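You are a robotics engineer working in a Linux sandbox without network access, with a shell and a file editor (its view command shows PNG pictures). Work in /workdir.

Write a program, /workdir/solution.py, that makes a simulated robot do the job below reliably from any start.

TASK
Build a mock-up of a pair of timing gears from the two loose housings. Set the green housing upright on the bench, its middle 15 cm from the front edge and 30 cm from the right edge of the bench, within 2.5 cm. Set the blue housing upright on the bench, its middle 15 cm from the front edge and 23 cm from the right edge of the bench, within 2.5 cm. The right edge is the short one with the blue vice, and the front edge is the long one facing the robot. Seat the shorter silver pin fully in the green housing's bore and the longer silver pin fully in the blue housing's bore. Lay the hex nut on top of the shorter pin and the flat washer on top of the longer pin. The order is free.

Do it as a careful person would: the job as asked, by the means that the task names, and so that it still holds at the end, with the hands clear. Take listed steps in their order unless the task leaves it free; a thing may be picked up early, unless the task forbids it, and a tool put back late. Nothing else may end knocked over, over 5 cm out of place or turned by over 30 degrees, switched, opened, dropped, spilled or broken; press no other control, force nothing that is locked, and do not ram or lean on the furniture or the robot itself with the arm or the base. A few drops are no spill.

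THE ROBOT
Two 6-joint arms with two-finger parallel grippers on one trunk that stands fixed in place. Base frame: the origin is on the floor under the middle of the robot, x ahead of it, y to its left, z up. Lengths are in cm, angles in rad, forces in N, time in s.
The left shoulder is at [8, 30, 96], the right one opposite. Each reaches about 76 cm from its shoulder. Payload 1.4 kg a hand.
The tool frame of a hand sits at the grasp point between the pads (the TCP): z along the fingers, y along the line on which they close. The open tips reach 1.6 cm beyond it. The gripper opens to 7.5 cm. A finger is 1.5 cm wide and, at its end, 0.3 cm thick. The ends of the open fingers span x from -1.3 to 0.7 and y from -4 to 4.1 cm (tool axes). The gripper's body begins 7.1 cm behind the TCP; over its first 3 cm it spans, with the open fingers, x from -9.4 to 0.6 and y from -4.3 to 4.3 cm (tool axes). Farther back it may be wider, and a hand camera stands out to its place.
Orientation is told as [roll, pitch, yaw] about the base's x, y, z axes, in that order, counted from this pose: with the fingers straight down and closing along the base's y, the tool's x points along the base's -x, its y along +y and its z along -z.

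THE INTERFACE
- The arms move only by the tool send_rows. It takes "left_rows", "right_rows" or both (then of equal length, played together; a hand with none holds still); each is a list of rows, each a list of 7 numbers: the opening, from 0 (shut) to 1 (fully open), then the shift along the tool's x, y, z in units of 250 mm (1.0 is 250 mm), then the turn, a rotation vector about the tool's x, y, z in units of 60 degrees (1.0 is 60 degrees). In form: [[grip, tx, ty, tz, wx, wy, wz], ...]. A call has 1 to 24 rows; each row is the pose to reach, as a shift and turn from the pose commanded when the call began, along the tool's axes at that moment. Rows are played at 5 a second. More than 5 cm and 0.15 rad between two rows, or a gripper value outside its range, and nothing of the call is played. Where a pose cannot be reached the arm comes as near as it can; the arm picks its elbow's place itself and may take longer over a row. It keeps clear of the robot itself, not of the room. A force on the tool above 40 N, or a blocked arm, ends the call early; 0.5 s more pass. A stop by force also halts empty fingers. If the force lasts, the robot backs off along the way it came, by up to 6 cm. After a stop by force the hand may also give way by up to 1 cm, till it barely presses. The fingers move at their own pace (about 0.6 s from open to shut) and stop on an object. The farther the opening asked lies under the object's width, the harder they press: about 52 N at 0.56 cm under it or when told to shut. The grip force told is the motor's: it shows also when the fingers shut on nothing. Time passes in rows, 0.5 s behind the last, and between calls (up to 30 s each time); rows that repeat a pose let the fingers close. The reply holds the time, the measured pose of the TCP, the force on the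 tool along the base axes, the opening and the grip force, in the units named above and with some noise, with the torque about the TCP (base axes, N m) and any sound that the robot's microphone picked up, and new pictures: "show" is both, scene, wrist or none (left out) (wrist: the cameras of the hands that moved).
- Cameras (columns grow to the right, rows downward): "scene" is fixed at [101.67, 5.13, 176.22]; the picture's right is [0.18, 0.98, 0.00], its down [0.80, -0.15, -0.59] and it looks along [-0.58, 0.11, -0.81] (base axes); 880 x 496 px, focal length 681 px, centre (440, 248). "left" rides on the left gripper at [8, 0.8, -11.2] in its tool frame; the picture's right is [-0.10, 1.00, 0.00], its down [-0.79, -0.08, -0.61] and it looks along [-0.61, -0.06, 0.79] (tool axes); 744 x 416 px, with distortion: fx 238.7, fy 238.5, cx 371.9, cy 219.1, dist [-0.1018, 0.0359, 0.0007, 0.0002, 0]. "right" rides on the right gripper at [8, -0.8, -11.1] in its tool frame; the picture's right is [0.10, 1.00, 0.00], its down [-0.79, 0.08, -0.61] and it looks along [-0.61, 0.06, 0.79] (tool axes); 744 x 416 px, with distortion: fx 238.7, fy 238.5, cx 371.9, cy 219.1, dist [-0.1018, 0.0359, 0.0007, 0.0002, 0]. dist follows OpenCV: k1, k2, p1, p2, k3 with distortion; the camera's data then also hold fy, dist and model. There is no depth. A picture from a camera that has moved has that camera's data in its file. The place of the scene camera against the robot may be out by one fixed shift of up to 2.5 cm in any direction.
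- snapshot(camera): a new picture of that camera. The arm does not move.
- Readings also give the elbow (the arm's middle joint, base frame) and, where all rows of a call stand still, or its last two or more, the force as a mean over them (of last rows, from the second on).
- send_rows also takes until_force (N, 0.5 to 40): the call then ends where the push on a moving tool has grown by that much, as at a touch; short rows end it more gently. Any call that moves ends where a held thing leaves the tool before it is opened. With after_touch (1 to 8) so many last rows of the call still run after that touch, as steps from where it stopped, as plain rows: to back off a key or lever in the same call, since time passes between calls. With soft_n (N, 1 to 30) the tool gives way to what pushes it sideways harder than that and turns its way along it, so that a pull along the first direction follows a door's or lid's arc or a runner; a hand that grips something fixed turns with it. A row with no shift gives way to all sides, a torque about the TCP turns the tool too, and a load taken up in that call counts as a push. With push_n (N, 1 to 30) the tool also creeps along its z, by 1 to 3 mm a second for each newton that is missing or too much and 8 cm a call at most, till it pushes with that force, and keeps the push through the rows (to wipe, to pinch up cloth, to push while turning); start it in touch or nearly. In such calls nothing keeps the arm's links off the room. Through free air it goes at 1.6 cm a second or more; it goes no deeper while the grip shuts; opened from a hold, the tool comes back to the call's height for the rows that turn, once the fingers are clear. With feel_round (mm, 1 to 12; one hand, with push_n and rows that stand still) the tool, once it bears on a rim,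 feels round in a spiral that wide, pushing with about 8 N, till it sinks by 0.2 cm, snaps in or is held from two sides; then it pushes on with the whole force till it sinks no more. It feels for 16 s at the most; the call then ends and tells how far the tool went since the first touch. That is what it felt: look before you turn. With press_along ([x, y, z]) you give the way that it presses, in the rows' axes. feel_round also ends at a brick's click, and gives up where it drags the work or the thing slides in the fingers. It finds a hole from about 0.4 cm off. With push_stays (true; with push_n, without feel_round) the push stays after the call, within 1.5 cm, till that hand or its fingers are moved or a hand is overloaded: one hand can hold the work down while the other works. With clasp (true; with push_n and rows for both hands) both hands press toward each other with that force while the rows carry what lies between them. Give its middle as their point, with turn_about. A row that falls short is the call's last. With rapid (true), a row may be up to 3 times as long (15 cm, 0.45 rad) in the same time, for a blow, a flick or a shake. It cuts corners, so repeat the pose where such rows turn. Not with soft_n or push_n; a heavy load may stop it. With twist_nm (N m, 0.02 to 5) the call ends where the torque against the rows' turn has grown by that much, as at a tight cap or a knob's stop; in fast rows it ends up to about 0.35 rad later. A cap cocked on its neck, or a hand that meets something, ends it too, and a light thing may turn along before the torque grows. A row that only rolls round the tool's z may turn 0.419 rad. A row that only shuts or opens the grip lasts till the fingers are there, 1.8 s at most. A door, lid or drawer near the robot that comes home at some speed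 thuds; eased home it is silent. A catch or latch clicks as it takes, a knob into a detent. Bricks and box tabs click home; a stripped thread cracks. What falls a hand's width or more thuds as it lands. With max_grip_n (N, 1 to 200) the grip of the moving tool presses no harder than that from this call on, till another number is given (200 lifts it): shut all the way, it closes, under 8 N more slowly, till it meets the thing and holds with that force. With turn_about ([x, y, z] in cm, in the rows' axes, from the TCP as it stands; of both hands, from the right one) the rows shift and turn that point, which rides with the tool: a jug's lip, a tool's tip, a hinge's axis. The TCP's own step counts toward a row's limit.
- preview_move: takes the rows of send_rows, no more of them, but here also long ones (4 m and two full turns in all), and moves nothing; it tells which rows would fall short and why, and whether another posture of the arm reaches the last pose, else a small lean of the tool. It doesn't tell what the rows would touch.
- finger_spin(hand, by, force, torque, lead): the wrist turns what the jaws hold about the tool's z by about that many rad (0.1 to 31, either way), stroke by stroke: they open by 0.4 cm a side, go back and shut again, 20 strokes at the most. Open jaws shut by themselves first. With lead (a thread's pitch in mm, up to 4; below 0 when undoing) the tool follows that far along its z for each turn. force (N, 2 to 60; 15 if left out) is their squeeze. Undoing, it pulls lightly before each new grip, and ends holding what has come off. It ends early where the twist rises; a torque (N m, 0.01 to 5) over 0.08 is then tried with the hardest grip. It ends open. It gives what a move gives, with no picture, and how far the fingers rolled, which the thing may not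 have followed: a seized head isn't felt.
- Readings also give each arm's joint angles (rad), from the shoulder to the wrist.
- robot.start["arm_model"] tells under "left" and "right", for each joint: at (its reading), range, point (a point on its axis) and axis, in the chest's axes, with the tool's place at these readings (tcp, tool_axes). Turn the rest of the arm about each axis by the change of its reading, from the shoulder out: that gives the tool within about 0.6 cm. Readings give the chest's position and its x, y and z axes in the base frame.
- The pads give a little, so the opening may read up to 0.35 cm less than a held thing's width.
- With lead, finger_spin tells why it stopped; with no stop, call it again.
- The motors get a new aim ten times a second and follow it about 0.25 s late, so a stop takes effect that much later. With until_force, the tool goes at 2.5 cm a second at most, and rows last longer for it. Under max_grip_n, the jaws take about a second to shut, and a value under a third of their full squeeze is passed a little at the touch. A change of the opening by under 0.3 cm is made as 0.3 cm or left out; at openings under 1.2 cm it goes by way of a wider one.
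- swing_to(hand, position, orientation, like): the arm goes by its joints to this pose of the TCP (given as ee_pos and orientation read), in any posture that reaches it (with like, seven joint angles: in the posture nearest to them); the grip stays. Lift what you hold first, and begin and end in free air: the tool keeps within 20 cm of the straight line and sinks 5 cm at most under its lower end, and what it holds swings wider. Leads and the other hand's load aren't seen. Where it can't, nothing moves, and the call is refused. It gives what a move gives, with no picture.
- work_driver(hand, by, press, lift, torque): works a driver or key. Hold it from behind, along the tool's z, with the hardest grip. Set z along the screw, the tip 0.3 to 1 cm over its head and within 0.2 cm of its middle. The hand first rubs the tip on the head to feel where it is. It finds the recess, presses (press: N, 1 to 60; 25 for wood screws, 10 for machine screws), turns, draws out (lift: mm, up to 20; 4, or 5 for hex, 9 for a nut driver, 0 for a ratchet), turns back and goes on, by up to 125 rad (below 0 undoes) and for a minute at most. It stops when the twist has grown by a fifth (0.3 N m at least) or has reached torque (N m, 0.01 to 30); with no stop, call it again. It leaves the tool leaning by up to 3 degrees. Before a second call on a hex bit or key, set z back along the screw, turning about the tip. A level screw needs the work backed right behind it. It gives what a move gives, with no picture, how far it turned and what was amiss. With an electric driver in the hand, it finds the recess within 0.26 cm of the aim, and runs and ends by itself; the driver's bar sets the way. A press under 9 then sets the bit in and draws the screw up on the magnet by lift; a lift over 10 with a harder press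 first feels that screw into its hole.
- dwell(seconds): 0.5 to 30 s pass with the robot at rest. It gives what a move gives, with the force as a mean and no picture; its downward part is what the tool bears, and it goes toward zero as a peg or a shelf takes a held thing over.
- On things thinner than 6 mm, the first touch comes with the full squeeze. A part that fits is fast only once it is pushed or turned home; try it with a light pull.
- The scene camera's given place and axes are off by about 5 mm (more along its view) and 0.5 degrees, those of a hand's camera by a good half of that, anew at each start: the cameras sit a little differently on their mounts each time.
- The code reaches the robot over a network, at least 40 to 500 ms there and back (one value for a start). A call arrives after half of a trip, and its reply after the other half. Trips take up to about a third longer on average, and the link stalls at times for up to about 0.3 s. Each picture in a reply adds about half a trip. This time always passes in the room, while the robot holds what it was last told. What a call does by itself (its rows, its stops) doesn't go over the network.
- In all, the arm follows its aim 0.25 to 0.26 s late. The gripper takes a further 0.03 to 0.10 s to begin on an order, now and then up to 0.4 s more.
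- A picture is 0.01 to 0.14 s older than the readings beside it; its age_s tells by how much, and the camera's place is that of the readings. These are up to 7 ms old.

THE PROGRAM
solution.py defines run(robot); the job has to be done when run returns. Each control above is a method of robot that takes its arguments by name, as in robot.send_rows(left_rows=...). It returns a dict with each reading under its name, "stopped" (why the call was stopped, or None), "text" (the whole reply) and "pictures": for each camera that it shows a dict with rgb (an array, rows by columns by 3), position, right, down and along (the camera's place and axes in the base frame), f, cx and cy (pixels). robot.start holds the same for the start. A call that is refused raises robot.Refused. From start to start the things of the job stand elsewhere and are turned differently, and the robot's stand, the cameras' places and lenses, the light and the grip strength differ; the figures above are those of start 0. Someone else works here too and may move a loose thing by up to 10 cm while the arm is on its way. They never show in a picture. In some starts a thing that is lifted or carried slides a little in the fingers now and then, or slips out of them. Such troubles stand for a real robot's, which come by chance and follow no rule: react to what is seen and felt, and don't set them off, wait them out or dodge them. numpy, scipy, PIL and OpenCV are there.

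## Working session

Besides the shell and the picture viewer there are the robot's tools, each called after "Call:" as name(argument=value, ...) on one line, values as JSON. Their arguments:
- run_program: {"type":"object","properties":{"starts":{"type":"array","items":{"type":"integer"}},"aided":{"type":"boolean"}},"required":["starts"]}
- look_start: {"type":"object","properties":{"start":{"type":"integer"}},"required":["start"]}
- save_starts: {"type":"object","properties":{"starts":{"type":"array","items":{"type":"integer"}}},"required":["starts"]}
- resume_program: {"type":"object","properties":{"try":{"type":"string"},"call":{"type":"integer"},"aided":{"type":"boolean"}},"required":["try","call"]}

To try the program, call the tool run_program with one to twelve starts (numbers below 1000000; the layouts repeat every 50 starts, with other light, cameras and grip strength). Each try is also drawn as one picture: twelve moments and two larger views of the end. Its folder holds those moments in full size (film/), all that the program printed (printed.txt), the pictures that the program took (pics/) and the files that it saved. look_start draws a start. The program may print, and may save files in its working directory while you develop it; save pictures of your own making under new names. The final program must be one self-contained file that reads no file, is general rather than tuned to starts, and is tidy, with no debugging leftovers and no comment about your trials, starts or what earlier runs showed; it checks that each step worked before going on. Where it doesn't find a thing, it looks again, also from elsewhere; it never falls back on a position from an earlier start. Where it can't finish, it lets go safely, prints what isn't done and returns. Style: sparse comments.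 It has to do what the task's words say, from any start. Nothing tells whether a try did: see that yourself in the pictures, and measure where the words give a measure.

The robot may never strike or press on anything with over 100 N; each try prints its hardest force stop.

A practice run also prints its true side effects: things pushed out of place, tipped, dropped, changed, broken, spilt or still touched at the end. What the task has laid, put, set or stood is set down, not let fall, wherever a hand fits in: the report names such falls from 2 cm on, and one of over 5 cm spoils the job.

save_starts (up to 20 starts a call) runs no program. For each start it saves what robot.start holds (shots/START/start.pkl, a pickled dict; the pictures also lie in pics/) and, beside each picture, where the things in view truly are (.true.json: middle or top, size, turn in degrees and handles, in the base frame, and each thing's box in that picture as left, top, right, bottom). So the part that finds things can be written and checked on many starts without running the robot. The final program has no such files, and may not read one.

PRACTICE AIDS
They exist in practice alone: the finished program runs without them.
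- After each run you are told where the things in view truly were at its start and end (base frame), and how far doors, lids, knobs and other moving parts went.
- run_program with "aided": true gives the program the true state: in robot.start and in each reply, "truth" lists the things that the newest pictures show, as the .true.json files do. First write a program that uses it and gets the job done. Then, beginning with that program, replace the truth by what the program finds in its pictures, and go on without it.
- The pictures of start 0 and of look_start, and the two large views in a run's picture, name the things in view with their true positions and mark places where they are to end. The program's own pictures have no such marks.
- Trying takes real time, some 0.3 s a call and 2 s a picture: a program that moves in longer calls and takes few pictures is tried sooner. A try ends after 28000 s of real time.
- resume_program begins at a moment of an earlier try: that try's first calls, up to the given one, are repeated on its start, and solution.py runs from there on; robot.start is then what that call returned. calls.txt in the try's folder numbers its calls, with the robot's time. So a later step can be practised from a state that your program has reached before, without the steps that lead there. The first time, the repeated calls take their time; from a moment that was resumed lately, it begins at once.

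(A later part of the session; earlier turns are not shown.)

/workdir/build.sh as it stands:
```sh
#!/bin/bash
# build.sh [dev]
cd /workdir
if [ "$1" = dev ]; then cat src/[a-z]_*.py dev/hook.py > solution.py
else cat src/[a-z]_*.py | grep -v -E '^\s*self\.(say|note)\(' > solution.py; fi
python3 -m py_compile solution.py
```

Call:
run_program(starts=[165,166,167,168,169,170,171,172,173,174,175,176])

```text
start 165: the program ran to its end; ended at 312 s after 193 calls; force stops 0; side effects: none; picture: runs/035_start165/film.png
truly, at the start (base frame, cm): spare bearing housing middle [45.5, 3.5, 83.0], turned 6.0 degrees; right bench top top [51.0, 24.0, 82.0], turned -90.0 degrees; chipped bearing housing middle [46.9, -20.2, 83.1], turned -141.0 degrees; short aluminium pin middle [59.7, -0.5, 84.4], turned -9.0 degrees; bore top [45.5, 3.5, 82.0], turned 26.0 degrees; aluminium pin middle [59.8, -13.5, 84.8], turned -70.0 degrees; bore top [46.9, -20.2, 82.0], turned -153.0 degrees; nut middle [40.1, 11.8, 82.4], turned 99.0 degrees; washer middle [39.7, -21.4, 82.1], turned -140.0 degrees; parts scale tare button middle [66.4, 15.5, 83.9], slid to -0.0 (shut 0.0, open 0.2)
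truly, at the end (base frame, cm): spare bearing housing middle [51.9, -6.1, 83.0], turned -7.0 degrees; right bench top top [51.0, 24.0, 82.0], turned -90.0 degrees; chipped bearing housing middle [51.9, -13.3, 83.1], turned -136.0 degrees; short aluminium pin middle [52.0, -6.1, 84.4], turned -5.0 degrees; bore top [51.9, -6.1, 82.0], turned 13.0 degrees; aluminium pin middle [51.9, -13.3, 84.8], turned -58.0 degrees; bore top [51.9, -13.3, 82.0], turned -148.0 degrees; nut middle [52.0, -6.2, 87.2], turned 88.0 degrees; washer middle [51.8, -13.2, 87.8], turned -134.0 degrees
truly, parts that move: parts scale tare button slides from 0 (shut) to 2 (open) mm: -0 at the start, -0 to -0 on the way, -0 at the end; vice jaw slides from 0 (shut) to 80 (open) mm: 0 at the start, 0 to 0 on the way, 0 at the end; vice screw bar turns from 0 (shut) to 200 (open) degrees: 0 at the start, 0 to 0 on the way, 0 at the end; spray bottle trigger turns from 0 (shut) to 20 (open) degrees: -0 at the start, -0 to -0 on the way, -0 at the end

start 166: the program ran to its end; ended at 512 s after 265 calls; force stops 0; side effects: none; picture: runs/035_start166/film.png
truly, at the start (base frame, cm): spare bearing housing middle [46.7, 19.2, 83.0], turned 114.0 degrees; right bench top top [51.0, 29.0, 82.0], turned -90.0 degrees; chipped bearing housing middle [44.9, -18.5, 83.1], turned 93.0 degrees; short aluminium pin middle [44.6, 10.5, 84.4], turned 85.0 degrees; bore top [46.7, 19.2, 82.0], turned 134.0 degrees; aluminium pin middle [57.6, -12.5, 84.8], turned -15.0 degrees; bore top [44.9, -18.5, 82.0], turned 81.0 degrees; nut middle [49.1, 6.3, 82.4], turned 45.0 degrees; washer middle [39.4, -10.9, 82.1], turned 140.0 degrees; parts scale tare button middle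 [66.4, 20.5, 83.9], slid to -0.0 (shut 0.0, open 0.2)
truly, at the end (base frame, cm): spare bearing housing middle [52.1, -0.9, 83.0], turned 93.0 degrees; right bench top top [51.0, 29.0, 82.0], turned -90.0 degrees; chipped bearing housing middle [51.7, -8.4, 83.1], turned 103.0 degrees; short aluminium pin middle [52.1, -0.9, 84.4], turned 78.0 degrees; bore top [52.1, -0.9, 82.0], turned 113.0 degrees; aluminium pin middle [51.8, -8.4, 84.8], turned -1.0 degrees; bore top [51.7, -8.4, 82.0], turned 91.0 degrees; nut middle [52.1, -1.2, 87.2], turned 5.0 degrees; washer middle [51.6, -8.4, 87.8], turned 131.0 degrees; parts scale tare button middle [66.4, 20.5, 83.9], slid to -0.0 (shut 0.0, open 0.2)
truly, parts that move: parts scale tare button slides from 0 (shut) to 2 (open) mm: -0 at the start, -0 to -0 on the way, -0 at the end; vice jaw slides from 0 (shut) to 80 (open) mm: 0 at the start, 0 to 0 on the way, 0 at the end; vice screw bar turns from 0 (shut) to 200 (open) degrees: 0 at the start, 0 to 0 on the way, 0 at the end; spray bottle trigger turns from 0 (shut) to 20 (open) degrees: -0 at the start, -0 to -0 on the way, -0 at the end

start 167: the program ran to its end; ended at 475 s after 222 calls; force stops 0; side effects: none; picture: runs/035_start167/film.png
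truly, at the start (base frame, cm): spare bearing housing middle [51.1, 22.6, 83.0], turned 89.0 degrees; right bench top top [56.0, 29.0, 82.0], turned -90.0 degrees; chipped bearing housing middle [50.3, -25.1, 83.1], turned 45.0 degrees; short aluminium pin middle [53.7, 12.1, 84.4], turned 110.0 degrees; bore top [51.1, 22.6, 82.0], turned 109.0 degrees; aluminium pin middle [58.3, -17.1, 84.8], turned -113.0 degrees; bore top [50.3, -25.1, 82.0], turned 33.0 degrees; nut middle [45.7, 5.3, 82.4], turned 161.0 degrees; washer middle [47.8, -2.6, 82.1], turned 42.0 degrees
truly, at the end (base frame, cm): spare bearing housing middle [57.0, -1.0, 83.0], turned 77.0 degrees; right bench top top [56.0, 29.0, 82.0], turned -90.0 degrees; chipped bearing housing middle [57.1, -8.4, 83.1], turned 62.0 degrees; short aluminium pin middle [57.0, -1.0, 84.4], turned 99.0 degrees; bore top [57.0, -1.0, 82.0], turned 97.0 degrees; aluminium pin middle [57.1, -8.4, 84.8], turned -103.0 degrees; bore top [57.1, -8.4, 82.0], turned 50.0 degrees; nut middle [57.2, -1.2, 87.2], turned 150.0 degrees; washer middle [57.2, -8.3, 87.8], turned 38.0 degrees
truly, parts that move: vice jaw slides from 0 (shut) to 80 (open) mm: 0 at the start, 0 to 0 on the way, 0 at the end; vice screw bar turns from 0 (shut) to 200 (open) degrees: 0 at the start, 0 to 0 on the way, 0 at the end; spray bottle trigger turns from 0 (shut) to 20 (open) degrees: -0 at the start, -0 to -0 on the way, -0 at the end; parts scale tare button slides from 0 (shut) to 2 (open) mm: -0 at the start, -0 to -0 on the way, -0 at the end

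start 168: the program ran to its end; ended at 418 s after 215 calls; force stops 1, the hardest at 40 N; side effects: none; picture: runs/035_start168/film.png
truly, at the start (base frame, cm): spare bearing housing middle [48.5, 17.2, 83.0], turned 9.0 degrees; right bench top top [56.0, 24.0, 82.0], turned -90.0 degrees; chipped bearing housing middle [50.9, -21.5, 83.1], turned 123.0 degrees; short aluminium pin middle [63.0, 15.8, 84.4], turned -135.0 degrees; bore top [48.5, 17.2, 82.0], turned 29.0 degrees; aluminium pin middle [69.6, -29.5, 84.8], turned -27.0 degrees; bore top [50.9, -21.5, 82.0], turned 111.0 degrees; nut middle [55.9, 6.1, 82.4], turned 87.0 degrees; washer middle [47.9, -9.2, 82.1], turned 166.0 degrees; parts scale tare button middle [71.4, 15.5, 83.9], slid to -0.0 (shut 0.0, open 0.2); pad of batch cards middle [75.0, 40.0, 82.4], turned -93.0 degrees; parts scale middle [80.0, 21.0, 82.9], turned -90.0 degrees; sponge middle [74.0, 3.0, 83.6]
truly, at the end (base frame, cm): spare bearing housing middle [57.0, -5.6, 83.0], turned -10.0 degrees; right bench top top [56.0, 24.0, 82.0], turned -90.0 degrees; chipped bearing housing middle [56.8, -13.3, 83.1], turned 129.0 degrees; short aluminium pin middle [57.0, -5.7, 84.4], turned -179.0 degrees; bore top [57.0, -5.6, 82.0], turned 10.0 degrees; aluminium pin middle [56.8, -13.3, 84.8], turned -10.0 degrees; bore top [56.8, -13.3, 82.0], turned 117.0 degrees; nut middle [57.0, -5.7, 87.2], turned 85.0 degrees; washer middle [57.0, -13.4, 87.8], turned 154.0 degrees
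truly, parts that move: parts scale tare button slides from 0 (shut) to 2 (open) mm: -0 at the start, -0 to -0 on the way, -0 at the end; vice jaw slides from 0 (shut) to 80 (open) mm: 0 at the start, 0 to 0 on the way, 0 at the end; vice screw bar turns from 0 (shut) to 200 (open) degrees: 0 at the start, 0 to 0 on the way, 0 at the end; spray bottle trigger turns from 0 (shut) to 20 (open) degrees: -0 at the start, -0 to -0 on the way, -0 at the end; third right small parts cabinet drawer slides from 0 (shut) to 125 (open) mm: 0 at the start, 0 to 0 on the way, 0 at the end; bottom right small parts cabinet drawer slides from 0 (shut) to 125 (open) mm: 0 at the start, 0 to 0 on the way, 0 at the end; press ram slides from 0 (shut) to 36 (open) mm: 0 at the start, 0 to 0 on the way, 0 at the end

start 169: the program ran to its end; ended at 379 s after 241 calls; force stops 0; side effects: none; picture: runs/035_start169/film.png
truly, at the start (base frame, cm): spare bearing housing middle [40.4, 21.5, 83.0], turned -37.0 degrees; right bench top top [46.0, 29.0, 82.0], turned -90.0 degrees; chipped bearing housing middle [39.7, -25.9, 83.1], turned -82.0 degrees; short aluminium pin middle [47.9, 8.0, 84.4], turned -176.0 degrees; bore top [40.4, 21.5, 82.0], turned -17.0 degrees; aluminium pin middle [49.6, -23.9, 84.8], turned 74.0 degrees; bore top [39.7, -25.9, 82.0], turned -94.0 degrees; nut middle [41.4, 10.6, 82.4], turned 156.0 degrees; washer middle [40.6, -14.6, 82.1], turned 93.0 degrees; parts scale tare button middle [61.4, 20.5, 83.9], slid to -0.0 (shut 0.0, open 0.2); pad of batch cards middle [65.0, 45.0, 82.4], turned -93.0 degrees; parts scale middle [70.0, 26.0, 82.9], turned -90.0 degrees; sponge middle [64.0, 8.0, 83.6]
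truly, at the end (base frame, cm): spare bearing housing middle [46.7, -1.2, 83.0], turned -82.0 degrees; right bench top top [46.0, 29.0, 82.0], turned -90.0 degrees; chipped bearing housing middle [47.2, -8.3, 83.1], turned -59.0 degrees; short aluminium pin middle [46.7, -1.3, 84.4], turned 174.0 degrees; bore top [46.7, -1.2, 82.0], turned -62.0 degrees; aluminium pin middle [47.1, -8.3, 84.8], turned 93.0 degrees; bore top [47.2, -8.3, 82.0], turned -71.0 degrees; nut middle [46.8, -1.4, 87.2], turned 142.0 degrees; washer middle [47.2, -8.1, 87.8], turned 102.0 degrees; parts scale tare button middle [61.4, 20.5, 83.9], slid to -0.0 (shut 0.0, open 0.2); pad of batch cards middle [65.0, 45.0, 82.4], turned -93.0 degrees; vice jaw middle [70.0, -28.7, 88.4], slid to 0.0 (shut 0.0, open 8.0)
truly, parts that move: parts scale tare button slides from 0 (shut) to 2 (open) mm: -0 at the start, -0 to -0 on the way, -0 at the end; vice jaw slides from 0 (shut) to 80 (open) mm: 0 at the start, 0 to 0 on the way, 0 at the end; vice screw bar turns from 0 (shut) to 200 (open) degrees: 0 at the start, 0 to 0 on the way, 0 at the end; spray bottle trigger turns from 0 (shut) to 20 (open) degrees: -0 at the start, -0 to -0 on the way, -0 at the end

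start 170: the program ran to its end; ended at 347 s after 206 calls; force stops 0; side effects: none; picture: runs/035_start170/film.png
truly, at the start (base frame, cm): spare bearing housing middle [45.0, 29.5, 83.0], turned -141.0 degrees; right bench top top [51.0, 34.0, 82.0], turned -90.0 degrees; chipped bearing housing middle [44.0, -11.0, 83.1], turned -1.0 degrees; short aluminium pin middle [51.7, 24.6, 84.4], turned -155.0 degrees; bore top [45.0, 29.5, 82.0], turned -121.0 degrees; aluminium pin middle [55.3, -16.2, 84.8], turned 47.0 degrees; bore top [44.0, -11.0, 82.0], turned -13.0 degrees; nut middle [44.3, -2.4, 82.4], turned 4.0 degrees; washer middle [41.0, 6.2, 82.1], turned -92.0 degrees; vice screw bar middle [75.0, -32.5, 86.6], turned to 0.0 degrees (shut 0.0, open 200.0); vice jaw middle [75.0, -23.7, 88.4], slid to 0.0 (shut 0.0, open 8.0)
truly, at the end (base frame, cm): spare bearing housing middle [51.8, 4.2, 83.0], turned -170.0 degrees; right bench top top [51.0, 34.0, 82.0], turned -90.0 degrees; chipped bearing housing middle [52.0, -3.2, 83.1], turned 5.0 degrees; short aluminium pin middle [51.7, 4.2, 84.4], turned -179.0 degrees; bore top [51.8, 4.2, 82.0], turned -150.0 degrees; aluminium pin middle [52.0, -3.2, 84.8], turned 60.0 degrees; bore top [52.0, -3.2, 82.0], turned -7.0 degrees; nut middle [51.6, 4.2, 87.2], turned 30.0 degrees; washer middle [52.0, -3.3, 87.8], turned -103.0 degrees; parts scale tare button middle [66.4, 25.5, 83.9], slid to -0.0 (shut 0.0, open 0.2)
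truly, parts that move: vice screw bar turns from 0 (shut) to 200 (open) degrees: 0 at the start, 0 to 0 on the way, 0 at the end; vice jaw slides from 0 (shut) to 80 (open) mm: 0 at the start, 0 to 0 on the way, 0 at the end; parts scale tare button slides from 0 (shut) to 2 (open) mm: -0 at the start, -0 to -0 on the way, -0 at the end; spray bottle trigger turns from 0 (shut) to 20 (open) degrees: -0 at the start, -0 to -0 on the way, -0 at the end

start 171: the program ran to its end; ended at 353 s after 207 calls; force stops 0; side effects: none; picture: runs/035_start171/film.png
truly, at the start (base frame, cm): spare bearing housing middle [45.4, 8.2, 83.0], turned -53.0 degrees; right bench top top [51.0, 34.0, 82.0], turned -90.0 degrees; chipped bearing housing middle [43.1, -17.1, 83.1], turned 89.0 degrees; short aluminium pin middle [53.0, 24.3, 84.4], turned -150.0 degrees; bore top [45.4, 8.2, 82.0], turned -33.0 degrees; aluminium pin middle [61.4, 1.7, 84.8], turned -95.0 degrees; bore top [43.1, -17.1, 82.0], turned 77.0 degrees; nut middle [38.5, -1.2, 82.4], turned 75.0 degrees; washer middle [40.0, 2.6, 82.1], turned 170.0 degrees
truly, at the end (base frame, cm): spare bearing housing middle [52.1, 4.1, 83.0], turned -64.0 degrees; right bench top top [51.0, 34.0, 82.0], turned -90.0 degrees; chipped bearing housing middle [52.0, -3.4, 83.1], turned 98.0 degrees; short aluminium pin middle [52.1, 4.1, 84.4], turned -174.0 degrees; bore top [52.1, 4.1, 82.0], turned -44.0 degrees; aluminium pin middle [52.0, -3.3, 84.8], turned -123.0 degrees; bore top [52.0, -3.4, 82.0], turned 86.0 degrees; nut middle [52.2, 4.2, 87.2], turned 89.0 degrees; washer middle [51.5, -3.8, 87.8], turned 156.0 degrees; parts scale tare button middle [66.4, 25.5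, 83.9], slid to -0.0 (shut 0.0, open 0.2)
truly, parts that move: parts scale tare button slides from 0 (shut) to 2 (open) mm: -0 at the start, -0 to -0 on the way, -0 at the end; vice jaw slides from 0 (shut) to 80 (open) mm: 0 at the start, 0 to 0 on the way, 0 at the end; vice screw bar turns from 0 (shut) to 200 (open) degrees: 0 at the start, 0 to 0 on the way, 0 at the end; spray bottle trigger turns from 0 (shut) to 20 (open) degrees: -0 at the start, -0 to -0 on the way, -0 at the end

start 172: the program ran to its end; ended at 368 s after 221 calls; force stops 0; side effects: none; picture: runs/035_start172/film.png
truly, at the start (base frame, cm): spare bearing housing middle [49.5, 11.9, 83.0], turned -180.0 degrees; right bench top top [56.0, 29.0, 82.0], turned -90.0 degrees; chipped bearing housing middle [50.4, -27.1, 83.1], turned 50.0 degrees; short aluminium pin middle [61.3, 13.1, 84.4], turned -22.0 degrees; bore top [49.5, 11.9, 82.0], turned -160.0 degrees; aluminium pin middle [68.2, -27.2, 84.8], turned -117.0 degrees; bore top [50.4, -27.1, 82.0], turned 38.0 degrees; nut middle [49.4, -6.6, 82.4], turned -143.0 degrees; washer middle [54.4, -14.7, 82.1], turned 151.0 degrees
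truly, at the end (base frame, cm): spare bearing housing middle [56.9, -0.7, 83.0], turned 175.0 degrees; right bench top top [56.0, 29.0, 82.0], turned -90.0 degrees; chipped bearing housing middle [57.0, -8.0, 83.1], turned 67.0 degrees; short aluminium pin middle [56.9, -0.7, 84.4], turned -36.0 degrees; bore top [56.9, -0.7, 82.0], turned -165.0 degrees; aluminium pin middle [57.0, -8.1, 84.8], turned -96.0 degrees; bore top [57.0, -8.0, 82.0], turned 55.0 degrees; nut middle [56.8, -0.7, 87.2], turned -150.0 degrees; washer middle [56.7, -8.0, 87.8], turned 158.0 degrees
truly, parts that move: vice jaw slides from 0 (shut) to 80 (open) mm: 0 at the start, 0 to 0 on the way, 0 at the end; vice screw bar turns from 0 (shut) to 200 (open) degrees: 0 at the start, 0 to 0 on the way, 0 at the end; parts scale tare button slides from 0 (shut) to 2 (open) mm: -0 at the start, -0 to -0 on the way, -0 at the end; spray bottle trigger turns from 0 (shut) to 20 (open) degrees: -0 at the start, -0 to -0 on the way, -0 at the end; third right small parts cabinet drawer slides from 0 (shut) to 125 (open) mm: 0 at the start, 0 to 0 on the way, 0 at the end; bottom right small parts cabinet drawer slides from 0 (shut) to 125 (open) mm: 0 at the start, 0 to 0 on the way, 0 at the end

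start 173: the program ran to its end; ended at 386 s after 230 calls; force stops 0; side effects: none; picture: runs/035_start173/film.png
truly, at the start (base frame, cm): spare bearing housing middle [51.5, 17.2, 83.0], turned 170.0 degrees; right bench top top [56.0, 24.0, 82.0], turned -90.0 degrees; chipped bearing housing middle [52.8, -27.6, 83.1], turned -84.0 degrees; short aluminium pin middle [60.6, 21.0, 84.4], turned -38.0 degrees; bore top [51.5, 17.2, 82.0], turned -170.0 degrees; aluminium pin middle [59.6, -19.1, 84.8], turned -130.0 degrees; bore top [52.8, -27.6, 82.0], turned -96.0 degrees; nut middle [52.0, 1.3, 82.4], turned -111.0 degrees; washer middle [47.6, -18.9, 82.1], turned 131.0 degrees
truly, at the end (base frame, cm): spare bearing housing middle [57.2, -5.7, 83.0], turned 158.0 degrees; right bench top top [56.0, 24.0, 82.0], turned -90.0 degrees; chipped bearing housing middle [56.8, -13.2, 83.1], turned -80.0 degrees; short aluminium pin middle [57.2, -5.7, 84.4], turned -65.0 degrees; bore top [57.2, -5.7, 82.0], turned 178.0 degrees; aluminium pin middle [56.8, -13.2, 84.8], turned -124.0 degrees; bore top [56.8, -13.2, 82.0], turned -92.0 degrees; nut middle [57.2, -5.6, 87.2], turned -131.0 degrees; washer middle [56.7, -13.1, 87.8], turned 134.0 degrees
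truly, parts that move: vice jaw slides from 0 (shut) to 80 (open) mm: 0 at the start, 0 to 0 on the way, 0 at the end; vice screw bar turns from 0 (shut) to 200 (open) degrees: 0 at the start, 0 to 0 on the way, 0 at the end; spray bottle trigger turns from 0 (shut) to 20 (open) degrees: -0 at the start, -0 to -0 on the way, -0 at the end; parts scale tare button slides from 0 (shut) to 2 (open) mm: -0 at the start, -0 to -0 on the way, -0 at the end

start 174: the program ran to its end; ended at 356 s after 206 calls; force stops 0; side effects: none; picture: runs/035_start174/film.png
truly, at the start (base frame, cm): spare bearing housing middle [49.3, 12.7, 83.0], turned -142.0 degrees; right bench top top [51.0, 29.0, 82.0], turned -90.0 degrees; chipped bearing housing middle [47.9, -13.6, 83.1], turned -174.0 degrees; short aluminium pin middle [59.7, 24.1, 84.4], turned 89.0 degrees; bore top [49.3, 12.7, 82.0], turned -122.0 degrees; aluminium pin middle [55.3, -27.3, 84.8], turned 1.0 degrees; bore top [47.9, -13.6, 82.0], turned 174.0 degrees; nut middle [41.3, 15.0, 82.4], turned -47.0 degrees; washer middle [45.4, -4.5, 82.1], turned 163.0 degrees; vice jaw middle [75.0, -28.7, 88.4], slid to 0.0 (shut 0.0, open 8.0); vice screw bar middle [75.0, -37.5, 86.6], turned to 0.0 degrees (shut 0.0, open 200.0)
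truly, at the end (base frame, cm): spare bearing housing middle [52.2, -1.1, 83.0], turned -153.0 degrees; right bench top top [51.0, 29.0, 82.0], turned -90.0 degrees; chipped bearing housing middle [51.9, -8.5, 83.1], turned -158.0 degrees; short aluminium pin middle [52.3, -1.1, 84.4], turned 50.0 degrees; bore top [52.2, -1.1, 82.0], turned -133.0 degrees; aluminium pin middle [51.8, -8.5, 84.8], turned 23.0 degrees; bore top [51.9, -8.5, 82.0], turned -170.0 degrees; nut middle [52.2, -1.2, 87.2], turned -87.0 degrees; washer middle [51.8, -8.6, 87.8], turned 161.0 degrees; parts scale tare button middle [66.4, 20.5, 83.9], slid to -0.0 (shut 0.0, open 0.2)
truly, parts that move: vice jaw slides from 0 (shut) to 80 (open) mm: 0 at the start, 0 to 0 on the way, 0 at the end; vice screw bar turns from 0 (shut) to 200 (open) degrees: 0 at the start, 0 to 0 on the way, 0 at the end; parts scale tare button slides from 0 (shut) to 2 (open) mm: -0 at the start, -0 to -0 on the way, -0 at the end; spray bottle trigger turns from 0 (shut) to 20 (open) degrees: -0 at the start, -0 to -0 on the way, -0 at the end

start 175: the program ran to its end; ended at 375 s after 215 calls; force stops 0; side effects: none; picture: runs/035_start175/film.png
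truly, at the start (base frame, cm): spare bearing housing middle [45.6, 10.5, 83.0], turned -5.0 degrees; right bench top top [51.0, 24.0, 82.0], turned -90.0 degrees; chipped bearing housing middle [47.4, -28.2, 83.1], turned -34.0 degrees; short aluminium pin middle [51.7, 14.2, 84.4], turned -146.0 degrees; bore top [45.6, 10.5, 82.0], turned 15.0 degrees; aluminium pin middle [59.8, -12.1, 84.8], turned -138.0 degrees; bore top [47.4, -28.2, 82.0], turned -46.0 degrees; nut middle [55.0, 0.9, 82.4], turned -89.0 degrees; washer middle [41.2, -16.8, 82.1], turned 17.0 degrees; parts scale tare button middle [66.4, 15.5, 83.9], slid to -0.0 (shut 0.0, open 0.2)
truly, at the end (base frame, cm): spare bearing housing middle [51.8, -6.4, 83.0], turned -22.0 degrees; right bench top top [51.0, 24.0, 82.0], turned -90.0 degrees; chipped bearing housing middle [52.0, -13.4, 83.1], turned -15.0 degrees; short aluminium pin middle [51.8, -6.3, 84.4], turned -165.0 degrees; bore top [51.8, -6.4, 82.0], turned -2.0 degrees; aluminium pin middle [52.0, -13.4, 84.8], turned -127.0 degrees; bore top [52.0, -13.4, 82.0], turned -27.0 degrees; nut middle [52.0, -6.3, 87.2], turned -63.0 degrees; washer middle [51.9, -13.5, 87.8], turned 15.0 degrees
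truly, parts that move: parts scale tare button slides from 0 (shut) to 2 (open) mm: -0 at the start, -0 to -0 on the way, -0 at the end; vice jaw slides from 0 (shut) to 80 (open) mm: 0 at the start, 0 to 0 on the way, 0 at the end; vice screw bar turns from 0 (shut) to 200 (open) degrees: 0 at the start, 0 to 0 on the way, 0 at the end; spray bottle trigger turns from 0 (shut) to 20 (open) degrees: -0 at the start, -0 to -0 on the way, -0 at the end

start 176: the program ran to its end; ended at 344 s after 208 calls; force stops 0; side effects: none; picture: runs/035_start176/film.png
truly, at the start (base frame, cm): spare bearing housing middle [45.7, 22.1, 83.0], turned 57.0 degrees; right bench top top [51.0, 29.0, 82.0], turned -90.0 degrees; chipped bearing housing middle [46.2, -16.9, 83.1], turned 179.0 degrees; short aluminium pin middle [48.3, 13.4, 84.4], turned -112.0 degrees; bore top [45.7, 22.1, 82.0], turned 77.0 degrees; aluminium pin middle [64.2, -19.9, 84.8], turned -52.0 degrees; bore top [46.2, -16.9, 82.0], turned 167.0 degrees; nut middle [46.2, 8.1, 82.4], turned 73.0 degrees; washer middle [52.9, -19.7, 82.1], turned 62.0 degrees; parts scale tare button middle [66.4, 20.5, 83.9], slid to -0.0 (shut 0.0, open 0.2)
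truly, at the end (base frame, cm): spare bearing housing middle [52.3, -1.4, 83.0], turned 35.0 degrees; right bench top top [51.0, 29.0, 82.0], turned -90.0 degrees; chipped bearing housing middle [51.9, -8.3, 83.1], turned -172.0 degrees; short aluminium pin middle [52.3, -1.5, 84.4], turned -124.0 degrees; bore top [52.3, -1.4, 82.0], turned 55.0 degrees; aluminium pin middle [52.0, -8.3, 84.8], turned -27.0 degrees; bore top [51.9, -8.3, 82.0], turned 176.0 degrees; nut middle [52.4, -1.6, 87.2], turned 66.0 degrees; washer middle [51.8, -8.4, 87.8], turned 71.0 degrees; parts scale tare button middle [66.4, 20.5, 83.9], slid to -0.0 (shut 0.0, open 0.2)
truly, parts that move: parts scale tare button slides from 0 (shut) to 2 (open) mm: -0 at the start, -0 to -0 on the way, -0 at the end; vice jaw slides from 0 (shut) to 80 (open) mm: 0 at the start, 0 to 0 on the way, 0 at the end; vice screw bar turns from 0 (shut) to 200 (open) degrees: 0 at the start, 0 to 0 on the way, 0 at the end; spray bottle trigger turns from 0 (shut) to 20 (open) degrees: -0 at the start, -0 to -0 on the way, -0 at the end; third right small parts cabinet drawer slides from 0 (shut) to 125 (open) mm: 0 at the start, 0 to 0 on the way, 0 at the end
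```

```bash
cd /workdir && grep -n -v -E "send_rows$|snapshot$" runs/035_start168/calls.txt | head; cat runs/035_start1{66,68,69,71}/printed.txt; for s in 166 168 169; do echo $s; ls runs/035_start$s/pics | grep png | sed 's/.png//;s/_right/r/;s/_left/l/;s/_scene/S/' | tr '\n' ' '; echo; done; cat src/e_arm.py
```

```text
166
000l 000r 000S 004S 006r 009S 011l 014S 016r 019r 021S 022S 025r 027S 030r 032r 035r 037r 040S 043l 045S 048l 050S 053r 055r 058r 060r 069r 076r 080S 082l 085l 092l 096l 104l 108S 110r 112r 120r 124r 127r 130r 135r 138S 140r 142r 150r 156r 159S 161l 163l 171l 174l 177l 179l 191l 193S 195l 197l 199l 202l 205r 207r 214r 217r 219r 221r 232r 234S 236l 238l 249l 251l 261l 263S 265r 267r 274r 283r 285r 295r 297S 298S 300r 302r 
168
000l 000r 000S 005S 007r 010S 012l 015S 017r 020r 022S 023S 026r 028S 029S 030S 032r 037l 039S 042l 044S 047r 049r 052r 054r 063r 070r 074S 076l 079l 088l 094l 097S 099r 101r 113r 118r 120r 122r 132r 134S 136l 138l 141l 143l 145l 154l 159l 161l 163l 174l 177S 179r 181r 195r 197r 205r 208S 210r 212r 219r 228r 230r 241r 243S 244S 246r 248r 
169
000l 000r 000S 003S 005r 008S 010l 013S 015r 017r 020S 021S 023r 026S 029l 031S 033l 036S 039r 041r 043r 046r 060r 067r 071S 073l 076l 087l 091l 099l 103S 105r 107r 117r 120r 123r 125r 140r 142r 144r 153r 156r 158r 168r 170S 172l 174l 186l 190l 192l 194l 208l 211S 213l 215l 224l 226l 232l 235S 237r 239r 246r 254r 256r 268r 270S 271S 273r 275r 


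# ---------------------------------------------------------------- the arms

class Arm:
    """Kinematics with the learnt errors, and motion that takes up the joints' friction."""

    SWAY = np.array([0.004] * 3 + [0.12] * 3)

    def __init__(self, robot, name, estimate):
        self.robot, self.name, self.estimate = robot, name, estimate
        start = robot.start
        model = start["arm_model"][name]
        chest = np.array(start["chest axes"])
        self.zero = np.array(model["at"])[JOINTS]
        self.limits = np.array(model["range"])[JOINTS]
        self.pivots = np.array(model["point"])[JOINTS] @ chest + start["chest position"]
        self.axes = unit(np.array(model["axis"])[JOINTS] @ chest)
        self.home = (np.array(model["tcp"]) @ chest + start["chest position"],
                     Rotation.from_matrix((np.array(model["tool_axes"]) @ chest).T).as_matrix())
        self.blocks = [name + " joints", name + " sway", name + " camera"]
        estimate.reset(self.blocks[0], 0, [0.02, 0.02, 0.025, 0.04, 0.04, 0.045, 0.015, 0.025, 0.025])
        estimate.reset(self.blocks[1], 0, self.SWAY)
        estimate.reset(self.blocks[2], 0, [0.005] * 3 + [0.27] * 3)
        self.read(start)
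        self.grip = min(self.opening / 7.5, 1.0)
        self.commanded = self.q.copy()
        self.slack = np.zeros(6)  # the part of the joints' lag that is due to friction
        self.sag = np.zeros(6)  # the rest of it, in free air
        self.finger_views = 0
        p, R = self.chain(self.q)[:2]
        camera = View(start["pictures"][name])
        self.mount = (camera.eye - p) @ R, R.T @ camera.axes

    def read(self, reply):
        self.opening = reply[self.name + "_opening"]
        p = np.array(reply[self.name + "_ee_pos"])
        R = Rotation.from_euler("xyz", reply[self.name + "_orientation"]).as_matrix() @ FINGERS_DOWN
        self.q = self.solve(p, R, np.array(reply[self.name + "_joint angles"])[JOINTS], as_read=True)[0]
        self.state = self.chain(self.q)

    def chain(self, q):
        """The tool's pose as read, its Jacobian, and how the joints' offsets and sag displace it."""
        M, shift, axes, pivots = np.eye(3), np.zeros(3), [], []
        for axis, pivot, angle in zip(self.axes, self.pivots, q - self.zero):
            axes.append(M @ axis)
            pivots.append(M @ pivot + shift)
            M = M @ rot(axis * angle)
            shift = pivots[-1] - M @ pivot
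        p, R = M @ self.home[0] + shift, M @ self.home[1]
        axes, pivots = np.array(axes), np.array(pivots)
        J = np.vstack([axes.T, np.cross(axes, p - pivots).T])
        torque = (np.cross(pivots[5] - pivots[1:4], -UP) * axes[1:4]).sum(1) / [40, 30, 20]
        return p, R, J, np.hstack([J, J[:, 1:4] * torque, np.eye(6)])

    def pose(self, x=None, state=None):
        """Where the tool truly is."""
        p, R, _, effect = state or self.state
        x = self.estimate.x if x is None else x
        error = effect @ np.concatenate([x[self.estimate.at[name]] for name in self.blocks[:2]])
        return p + error[3:], rot(error[:3]) @ R

    def lens_in_tool(self, x):
        error = x[self.estimate.at[self.blocks[2]]]
        return self.mount[0] + error[3:], rot(error[:3]) @ self.mount[1]

    def camera(self, x):
        (p, R), (eye, axes) = self.pose(x), self.lens_in_tool(x)
        return p + R @ eye, R @ axes

    def solve(self, p, R, q, as_read=False):
        """Joint angles near q for this pose, and whether they reach it."""
        for _ in range(25):
            state = self.chain(q)
            here, turned = state[:2] if as_read else self.pose(state=state)
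            miss = np.r_[20 * cv2.Rodrigues(R @ turned.T)[0].ravel(), p - here]
            if norm(miss) < 0.003:
                return q, True
            J = state[2] * np.array([20, 20, 20, 1, 1, 1])[:, None]
            step = np.linalg.solve(J.T @ J + 0.5 * np.eye(6), J.T @ miss)
            q = q + step / max(1, np.abs(step).max() / 0.4)
            if not as_read:
                q = np.clip(q, np.maximum(self.limits[:, 0], [-9, -9, 0.5, -9, -9, -9]), self.limits[:, 1])
        return q, False

    def bearing(self, p):
        return np.arctan2(p[1] - self.pivots[0, 1], p[0] - self.pivots[0, 0])

    def stretch(self, p):
        return norm((p - self.pivots[0])[..., :2])

    def margin(self, p, R):
        """How far the joints stay from their ends and the elbow from straight; below 0 if out of reach."""
        if norm(p - R @ [4.3, 0, 16.7] - self.pivots[1]) > 63:
            return -1.0
        q, reached = self.solve(p, R, np.array([self.bearing(p) * self.axes[0, 2], 0.7, 1.3, 0.8, 1.57, 0]))
        return min(*(q - self.limits[:, 0]), *(self.limits[:, 1] - q), q[2] - 0.6) if reached else -1.0

    def within_reach(self, p, R):
        """p, drawn in toward the shoulder as far as need be."""
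        inward = unit((self.pivots[0] - p) * [1, 1, 0])
        for _ in range(25):
            if self.margin(p, R) > 0.1:
                break
            p = p + inward
        return p

    def friction(self, q):
        """How far each joint stays behind its command in either direction; more with the arm stretched out."""
        stretch = self.stretch(self.chain(q)[0]) / 50
        return np.radians([0.2, 0.1 + 0.62 * stretch, 0.33, 0.27 * stretch, 0.27, 0.25])

    def steps(self, a, b):
        """Joint angles from a to b, no more than a row's length apart."""
        motion = self.chain((a + b) / 2)[2] @ (b - a)
        return np.linspace(a, b, int(max(norm(motion[:3]) / 0.13, norm(motion[3:]) / 4.4)) + 2)[1:]

    def play(self, joints, **options):
        """Sends commanded joint angles as rows; tells whether they ran to their end."""
        joints = np.vstack([self.steps(a, b) for a, b in zip([self.commanded, *joints], joints)])
        for first in range(0, len(joints), 24):
            rows, some = [], joints[first:first + 24]
            p0, R0 = self.chain(self.commanded)[:2]
            for q in some:
                p, R = self.chain(q)[:2]
                rows.append([float(v) for v in (self.grip, *((p - p0) @ R0 / 25), *(rotvec(R0.T @ R) * 3 / np.pi))])
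            p, R = self.pose()
            try:
                reply = self.robot.send_rows(**{self.name + "_rows": rows}, show="none", **options)
            except self.robot.Refused as refusal:
                raise Trouble(f"a move was refused: {refusal}") from refusal
            self.read(reply)
            for q in some:
                self.slack = np.clip(self.slack + q - self.commanded, -self.friction(q), self.friction(q))
                self.commanded = q
            if reply["stopped"]:
                self.commanded, self.slack = self.q, -self.sag
            here, turned = self.pose()
            keep = np.exp(-(norm(here - p) + 15 * norm(rotvec(turned @ R.T))) / 15 - 0.08)
            self.estimate.fade(self.blocks[1], keep, self.SWAY * np.sqrt(1 - keep ** 2))
            if reply["stopped"]:
                return False
        return True

    def joint_path(self, poses, step):
        (p0, R0), path = self.pose(), [self.q]
        for p, R in poses:
            turn = rotvec(R @ R0.T)
            count = int(max(norm(p - p0) / step, norm(turn) / min(0.11, step * 0.06))) + 1
            for t in np.arange(1, count + 1) / count:
                path.append(self.solve(p0 + t * (p - p0), rot(t * turn) @ R0, path[-1])[0])
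            p0, R0 = p, R
        return np.array(path[1:])

    def drive(self, path, offset):
        """Commands each joint ahead of its path by its friction, and by an offset."""
        slacks = [self.slack]
        for a, b in zip([self.q, *path], path):
            slacks.append(np.clip(slacks[-1] + 12 * (b - a), -self.friction(b), self.friction(b)))
        return self.play(np.vstack([self.q + slacks[1], path + slacks[1:]]) + offset)

    def offset(self):
        return self.commanded - self.q - self.slack

    def follow(self, poses, step=2.5):
        """Moves the tool through these true poses in free air, by about step cm a row, and eases to a stop."""
        path = np.vstack([self.q, self.joint_path(poses, step)])
        ease = path[-1] + np.outer([0.4, 0.15, 0.04, 0], path[-2] - path[-1])
        done = self.drive(np.vstack([path[1:-1], ease]), self.sag)
        self.sag += 0.3 * (self.offset() - self.sag)
        return done

    def shift(self, poses, step=0.2):
        """Like follow, but as a change of the present command, so that a push stays."""
        return self.drive(self.joint_path(poses, step), self.offset())

    def rise(self, level):
        """Lifts the tool till it truly is that high."""
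        for move in (self.follow, self.shift, self.shift):
            p, R = self.pose()
            if p[2] < level - 0.3 and not move([(np.r_[p[:2], level], R)], 0.7):
                return False
        return True

    def nudge(self, by):
        """A small shift by base, shoulder and wrist alone, which act across each other and stick least."""
        used, change = [0, 1, 3], np.zeros(6)
        change[used] = np.linalg.solve(self.state[2][3:, used], by)
        return self.drive(self.q + np.outer([0.6, 1], change), self.offset())

    def settle(self, p, R, across, above=0.2, below=0.2, tries=5):
        """Corrects until the tool is that near p; tells whether it got there."""
        for left in range(tries, -1, -1):
            miss = p - self.pose()[0]
            if -above < miss[2] < below:
                if norm(miss[:2]) < across:
                    return True
                miss[2] = 0
            if not left or not (self.shift([(p, R)]) if norm(miss) > 0.8 else self.nudge(0.9 * miss)):
                return False

    def touch_down(self, expected):
        """Lowers the tool until it stays behind its command, as it does once it bears on something, and eases off."""
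        self.nudge(-UP * expected)
        start = self.pose()[0][2]
        for count in range(1, 6):
            if not self.nudge(-UP * 0.17) or 0.17 * count - (start - self.pose()[0][2]) > 0.26:
                break
        slack = self.slack * [0, 1, 0, 0, 0, 0]
        self.play([self.q + self.sag + slack])
        self.slack = slack

    def set_grip(self, opening, force=200):
        self.grip = float(np.clip(opening / 7.5, 0, 1))
        self.play([self.commanded] * (4 if force < 200 else 1), max_grip_n=force)


def hand_turn(yaw, tilt):
    """The tool's axes with the fingers leaning by tilt toward the bearing yaw, closing level."""
    return rot(UP * yaw) @ rot([0, -tilt, 0]) @ FINGERS_DOWN
```

View /workdir/runs/035_start168/film.png

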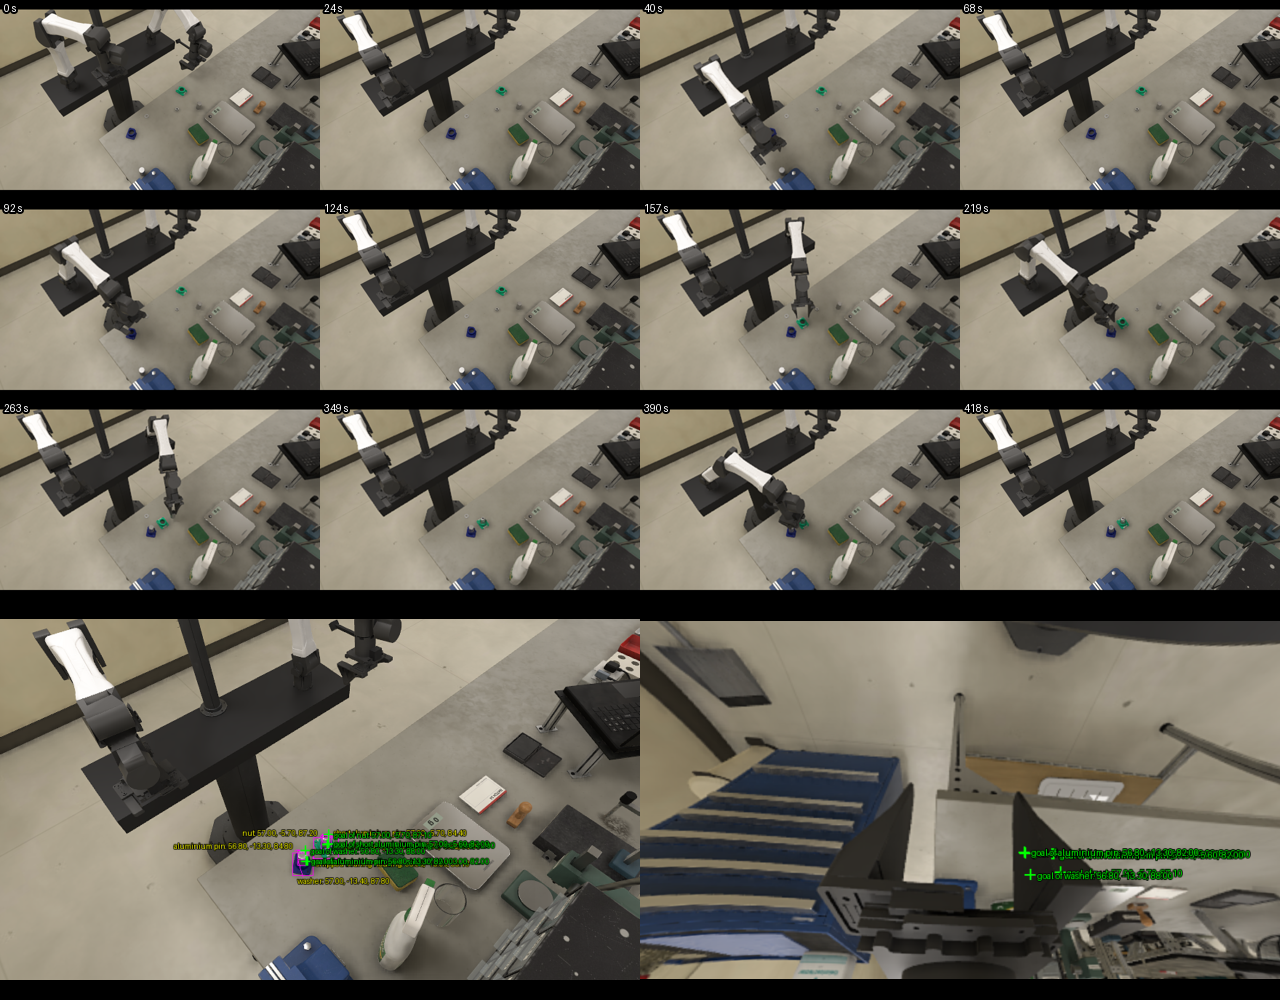

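```bash
cd /workdir && cp solution.py tmp/solution_035.py && ./build.sh dev
```

```text
(no output)
```

Call:
run_program(starts=[168,166,169,171], aided=true)

```text
start 168: the program ran to its end; ended at 404 s after 206 calls; force stops 0; side effects: none; picture: runs/036_start168/film.png
truly, at the start (base frame, cm): spare bearing housing middle [48.5, 17.2, 83.0], turned 9.0 degrees; right bench top top [56.0, 24.0, 82.0], turned -90.0 degrees; chipped bearing housing middle [50.9, -21.5, 83.1], turned 123.0 degrees; short aluminium pin middle [63.0, 15.8, 84.4], turned -135.0 degrees; bore top [48.5, 17.2, 82.0], turned 29.0 degrees; aluminium pin middle [69.6, -29.5, 84.8], turned -27.0 degrees; bore top [50.9, -21.5, 82.0], turned 111.0 degrees; nut middle [55.9, 6.1, 82.4], turned 87.0 degrees; washer middle [47.9, -9.2, 82.1], turned 166.0 degrees; parts scale tare button middle [71.4, 15.5, 83.9], slid to -0.0 (shut 0.0, open 0.2); pad of batch cards middle [75.0, 40.0, 82.4], turned -93.0 degrees; parts scale middle [80.0, 21.0, 82.9], turned -90.0 degrees; sponge middle [74.0, 3.0, 83.6]
truly, at the end (base frame, cm): spare bearing housing middle [57.0, -5.9, 83.0], turned -9.0 degrees; right bench top top [56.0, 24.0, 82.0], turned -90.0 degrees; chipped bearing housing middle [56.8, -13.1, 83.1], turned 131.0 degrees; short aluminium pin middle [57.0, -5.9, 84.4], turned -157.0 degrees; bore top [57.0, -5.9, 82.0], turned 11.0 degrees; aluminium pin middle [56.8, -13.2, 84.8], turned -10.0 degrees; bore top [56.8, -13.1, 82.0], turned 119.0 degrees; nut middle [56.9, -5.9, 87.2], turned 84.0 degrees; washer middle [56.8, -13.1, 87.8], turned 155.0 degrees
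truly, parts that move: parts scale tare button slides from 0 (shut) to 2 (open) mm: -0 at the start, -0 to -0 on the way, -0 at the end; vice jaw slides from 0 (shut) to 80 (open) mm: 0 at the start, 0 to 0 on the way, 0 at the end; vice screw bar turns from 0 (shut) to 200 (open) degrees: 0 at the start, 0 to 0 on the way, 0 at the end; spray bottle trigger turns from 0 (shut) to 20 (open) degrees: -0 at the start, -0 to -0 on the way, -0 at the end; third right small parts cabinet drawer slides from 0 (shut) to 125 (open) mm: 0 at the start, 0 to 0 on the way, 0 at the end; bottom right small parts cabinet drawer slides from 0 (shut) to 125 (open) mm: 0 at the start, 0 to 0 on the way, 0 at the end
blue 0.2 green 0.1 short 0.0 z2.4 long 0.1 z2.8 nut 0.1 z5.2 washer 0.1 z5.8
looks 62 cpu 33 []

start 166: the program ran to its end; ended at 417 s after 217 calls; force stops 0; side effects: none; picture: runs/036_start166/film.png
truly, at the start (base frame, cm): spare bearing housing middle [46.7, 19.2, 83.0], turned 114.0 degrees; right bench top top [51.0, 29.0, 82.0], turned -90.0 degrees; chipped bearing housing middle [44.9, -18.5, 83.1], turned 93.0 degrees; short aluminium pin middle [44.6, 10.5, 84.4], turned 85.0 degrees; bore top [46.7, 19.2, 82.0], turned 134.0 degrees; aluminium pin middle [57.6, -12.5, 84.8], turned -15.0 degrees; bore top [44.9, -18.5, 82.0], turned 81.0 degrees; nut middle [49.1, 6.3, 82.4], turned 45.0 degrees; washer middle [39.4, -10.9, 82.1], turned 140.0 degrees; parts scale tare button middle [66.4, 20.5, 83.9], slid to -0.0 (shut 0.0, open 0.2)
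truly, at the end (base frame, cm): spare bearing housing middle [51.9, -0.6, 83.0], turned 94.0 degrees; right bench top top [51.0, 29.0, 82.0], turned -90.0 degrees; chipped bearing housing middle [51.9, -8.3, 83.1], turned 103.0 degrees; short aluminium pin middle [51.9, -0.6, 84.4], turned 73.0 degrees; bore top [51.9, -0.6, 82.0], turned 114.0 degrees; aluminium pin middle [51.9, -8.3, 84.8], turned -8.0 degrees; bore top [51.9, -8.3, 82.0], turned 91.0 degrees; nut middle [52.0, -0.7, 87.2], turned 34.0 degrees; washer middle [51.7, -8.5, 87.8], turned 135.0 degrees; parts scale tare button middle [66.4, 20.5, 83.9], slid to -0.0 (shut 0.0, open 0.2)
truly, parts that move: parts scale tare button slides from 0 (shut) to 2 (open) mm: -0 at the start, -0 to -0 on the way, -0 at the end; vice jaw slides from 0 (shut) to 80 (open) mm: 0 at the start, 0 to 0 on the way, 0 at the end; vice screw bar turns from 0 (shut) to 200 (open) degrees: 0 at the start, 0 to 0 on the way, 0 at the end; spray bottle trigger turns from 0 (shut) to 20 (open) degrees: -0 at the start, -0 to -0 on the way, -0 at the end
blue 0.3 green 0.4 short 0.0 z2.4 long 0.0 z2.8 nut 0.1 z5.2 washer 0.3 z5.8
looks 66 cpu 32 []

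start 169: the program ran to its end; ended at 341 s after 211 calls; force stops 0; side effects: none; picture: runs/036_start169/film.png
truly, at the start (base frame, cm): spare bearing housing middle [40.4, 21.5, 83.0], turned -37.0 degrees; right bench top top [46.0, 29.0, 82.0], turned -90.0 degrees; chipped bearing housing middle [39.7, -25.9, 83.1], turned -82.0 degrees; short aluminium pin middle [47.9, 8.0, 84.4], turned -176.0 degrees; bore top [40.4, 21.5, 82.0], turned -17.0 degrees; aluminium pin middle [49.6, -23.9, 84.8], turned 74.0 degrees; bore top [39.7, -25.9, 82.0], turned -94.0 degrees; nut middle [41.4, 10.6, 82.4], turned 156.0 degrees; washer middle [40.6, -14.6, 82.1], turned 93.0 degrees; parts scale tare button middle [61.4, 20.5, 83.9], slid to -0.0 (shut 0.0, open 0.2); pad of batch cards middle [65.0, 45.0, 82.4], turned -93.0 degrees; parts scale middle [70.0, 26.0, 82.9], turned -90.0 degrees; sponge middle [64.0, 8.0, 83.6]
truly, at the end (base frame, cm): spare bearing housing middle [46.8, -1.3, 83.0], turned -81.0 degrees; right bench top top [46.0, 29.0, 82.0], turned -90.0 degrees; chipped bearing housing middle [47.3, -8.4, 83.1], turned -59.0 degrees; short aluminium pin middle [46.8, -1.2, 84.4], turned 174.0 degrees; bore top [46.8, -1.3, 82.0], turned -61.0 degrees; aluminium pin middle [47.4, -8.4, 84.8], turned 93.0 degrees; bore top [47.3, -8.4, 82.0], turned -71.0 degrees; nut middle [46.8, -1.3, 87.2], turned 163.0 degrees; washer middle [47.3, -8.3, 87.8], turned 101.0 degrees; parts scale tare button middle [61.4, 20.5, 83.9], slid to -0.0 (shut 0.0, open 0.2); pad of batch cards middle [65.0, 45.0, 82.4], turned -93.0 degrees; vice jaw middle [70.0, -28.7, 88.4], slid to 0.0 (shut 0.0, open 8.0)
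truly, parts that move: parts scale tare button slides from 0 (shut) to 2 (open) mm: -0 at the start, -0 to -0 on the way, -0 at the end; vice jaw slides from 0 (shut) to 80 (open) mm: 0 at the start, 0 to 0 on the way, 0 at the end; vice screw bar turns from 0 (shut) to 200 (open) degrees: 0 at the start, 0 to 0 on the way, 0 at the end; spray bottle trigger turns from 0 (shut) to 20 (open) degrees: -0 at the start, -0 to -0 on the way, -0 at the end
blue 0.5 green 0.4 short 0.1 z2.4 long 0.1 z2.8 nut 0.1 z5.2 washer 0.1 z5.8
looks 63 cpu 25 []

start 171: the program ran to its end; ended at 351 s after 205 calls; force stops 0; side effects: none; picture: runs/036_start171/film.png
truly, at the start (base frame, cm): spare bearing housing middle [45.4, 8.2, 83.0], turned -53.0 degrees; right bench top top [51.0, 34.0, 82.0], turned -90.0 degrees; chipped bearing housing middle [43.1, -17.1, 83.1], turned 89.0 degrees; short aluminium pin middle [53.0, 24.3, 84.4], turned -150.0 degrees; bore top [45.4, 8.2, 82.0], turned -33.0 degrees; aluminium pin middle [61.4, 1.7, 84.8], turned -95.0 degrees; bore top [43.1, -17.1, 82.0], turned 77.0 degrees; nut middle [38.5, -1.2, 82.4], turned 75.0 degrees; washer middle [40.0, 2.6, 82.1], turned 170.0 degrees
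truly, at the end (base frame, cm): spare bearing housing middle [52.3, 4.1, 83.0], turned -63.0 degrees; right bench top top [51.0, 34.0, 82.0], turned -90.0 degrees; chipped bearing housing middle [52.1, -3.0, 83.1], turned 100.0 degrees; short aluminium pin middle [52.3, 4.1, 84.4], turned -173.0 degrees; bore top [52.3, 4.1, 82.0], turned -43.0 degrees; aluminium pin middle [52.1, -3.1, 84.8], turned -124.0 degrees; bore top [52.1, -3.0, 82.0], turned 88.0 degrees; nut middle [52.3, 4.2, 87.2], turned 90.0 degrees; washer middle [51.8, -3.5, 87.8], turned 157.0 degrees; parts scale tare button middle [66.4, 25.5, 83.9], slid to -0.0 (shut 0.0, open 0.2)
truly, parts that move: parts scale tare button slides from 0 (shut) to 2 (open) mm: -0 at the start, -0 to -0 on the way, -0 at the end; vice jaw slides from 0 (shut) to 80 (open) mm: 0 at the start, 0 to 0 on the way, 0 at the end; vice screw bar turns from 0 (shut) to 200 (open) degrees: 0 at the start, 0 to 0 on the way, 0 at the end; spray bottle trigger turns from 0 (shut) to 20 (open) degrees: -0 at the start, -0 to -0 on the way, -0 at the end
blue 0.1 green 0.3 short 0.0 z2.4 long 0.1 z2.8 nut 0.1 z5.2 washer 0.5 z5.8
looks 59 cpu 27 []
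```

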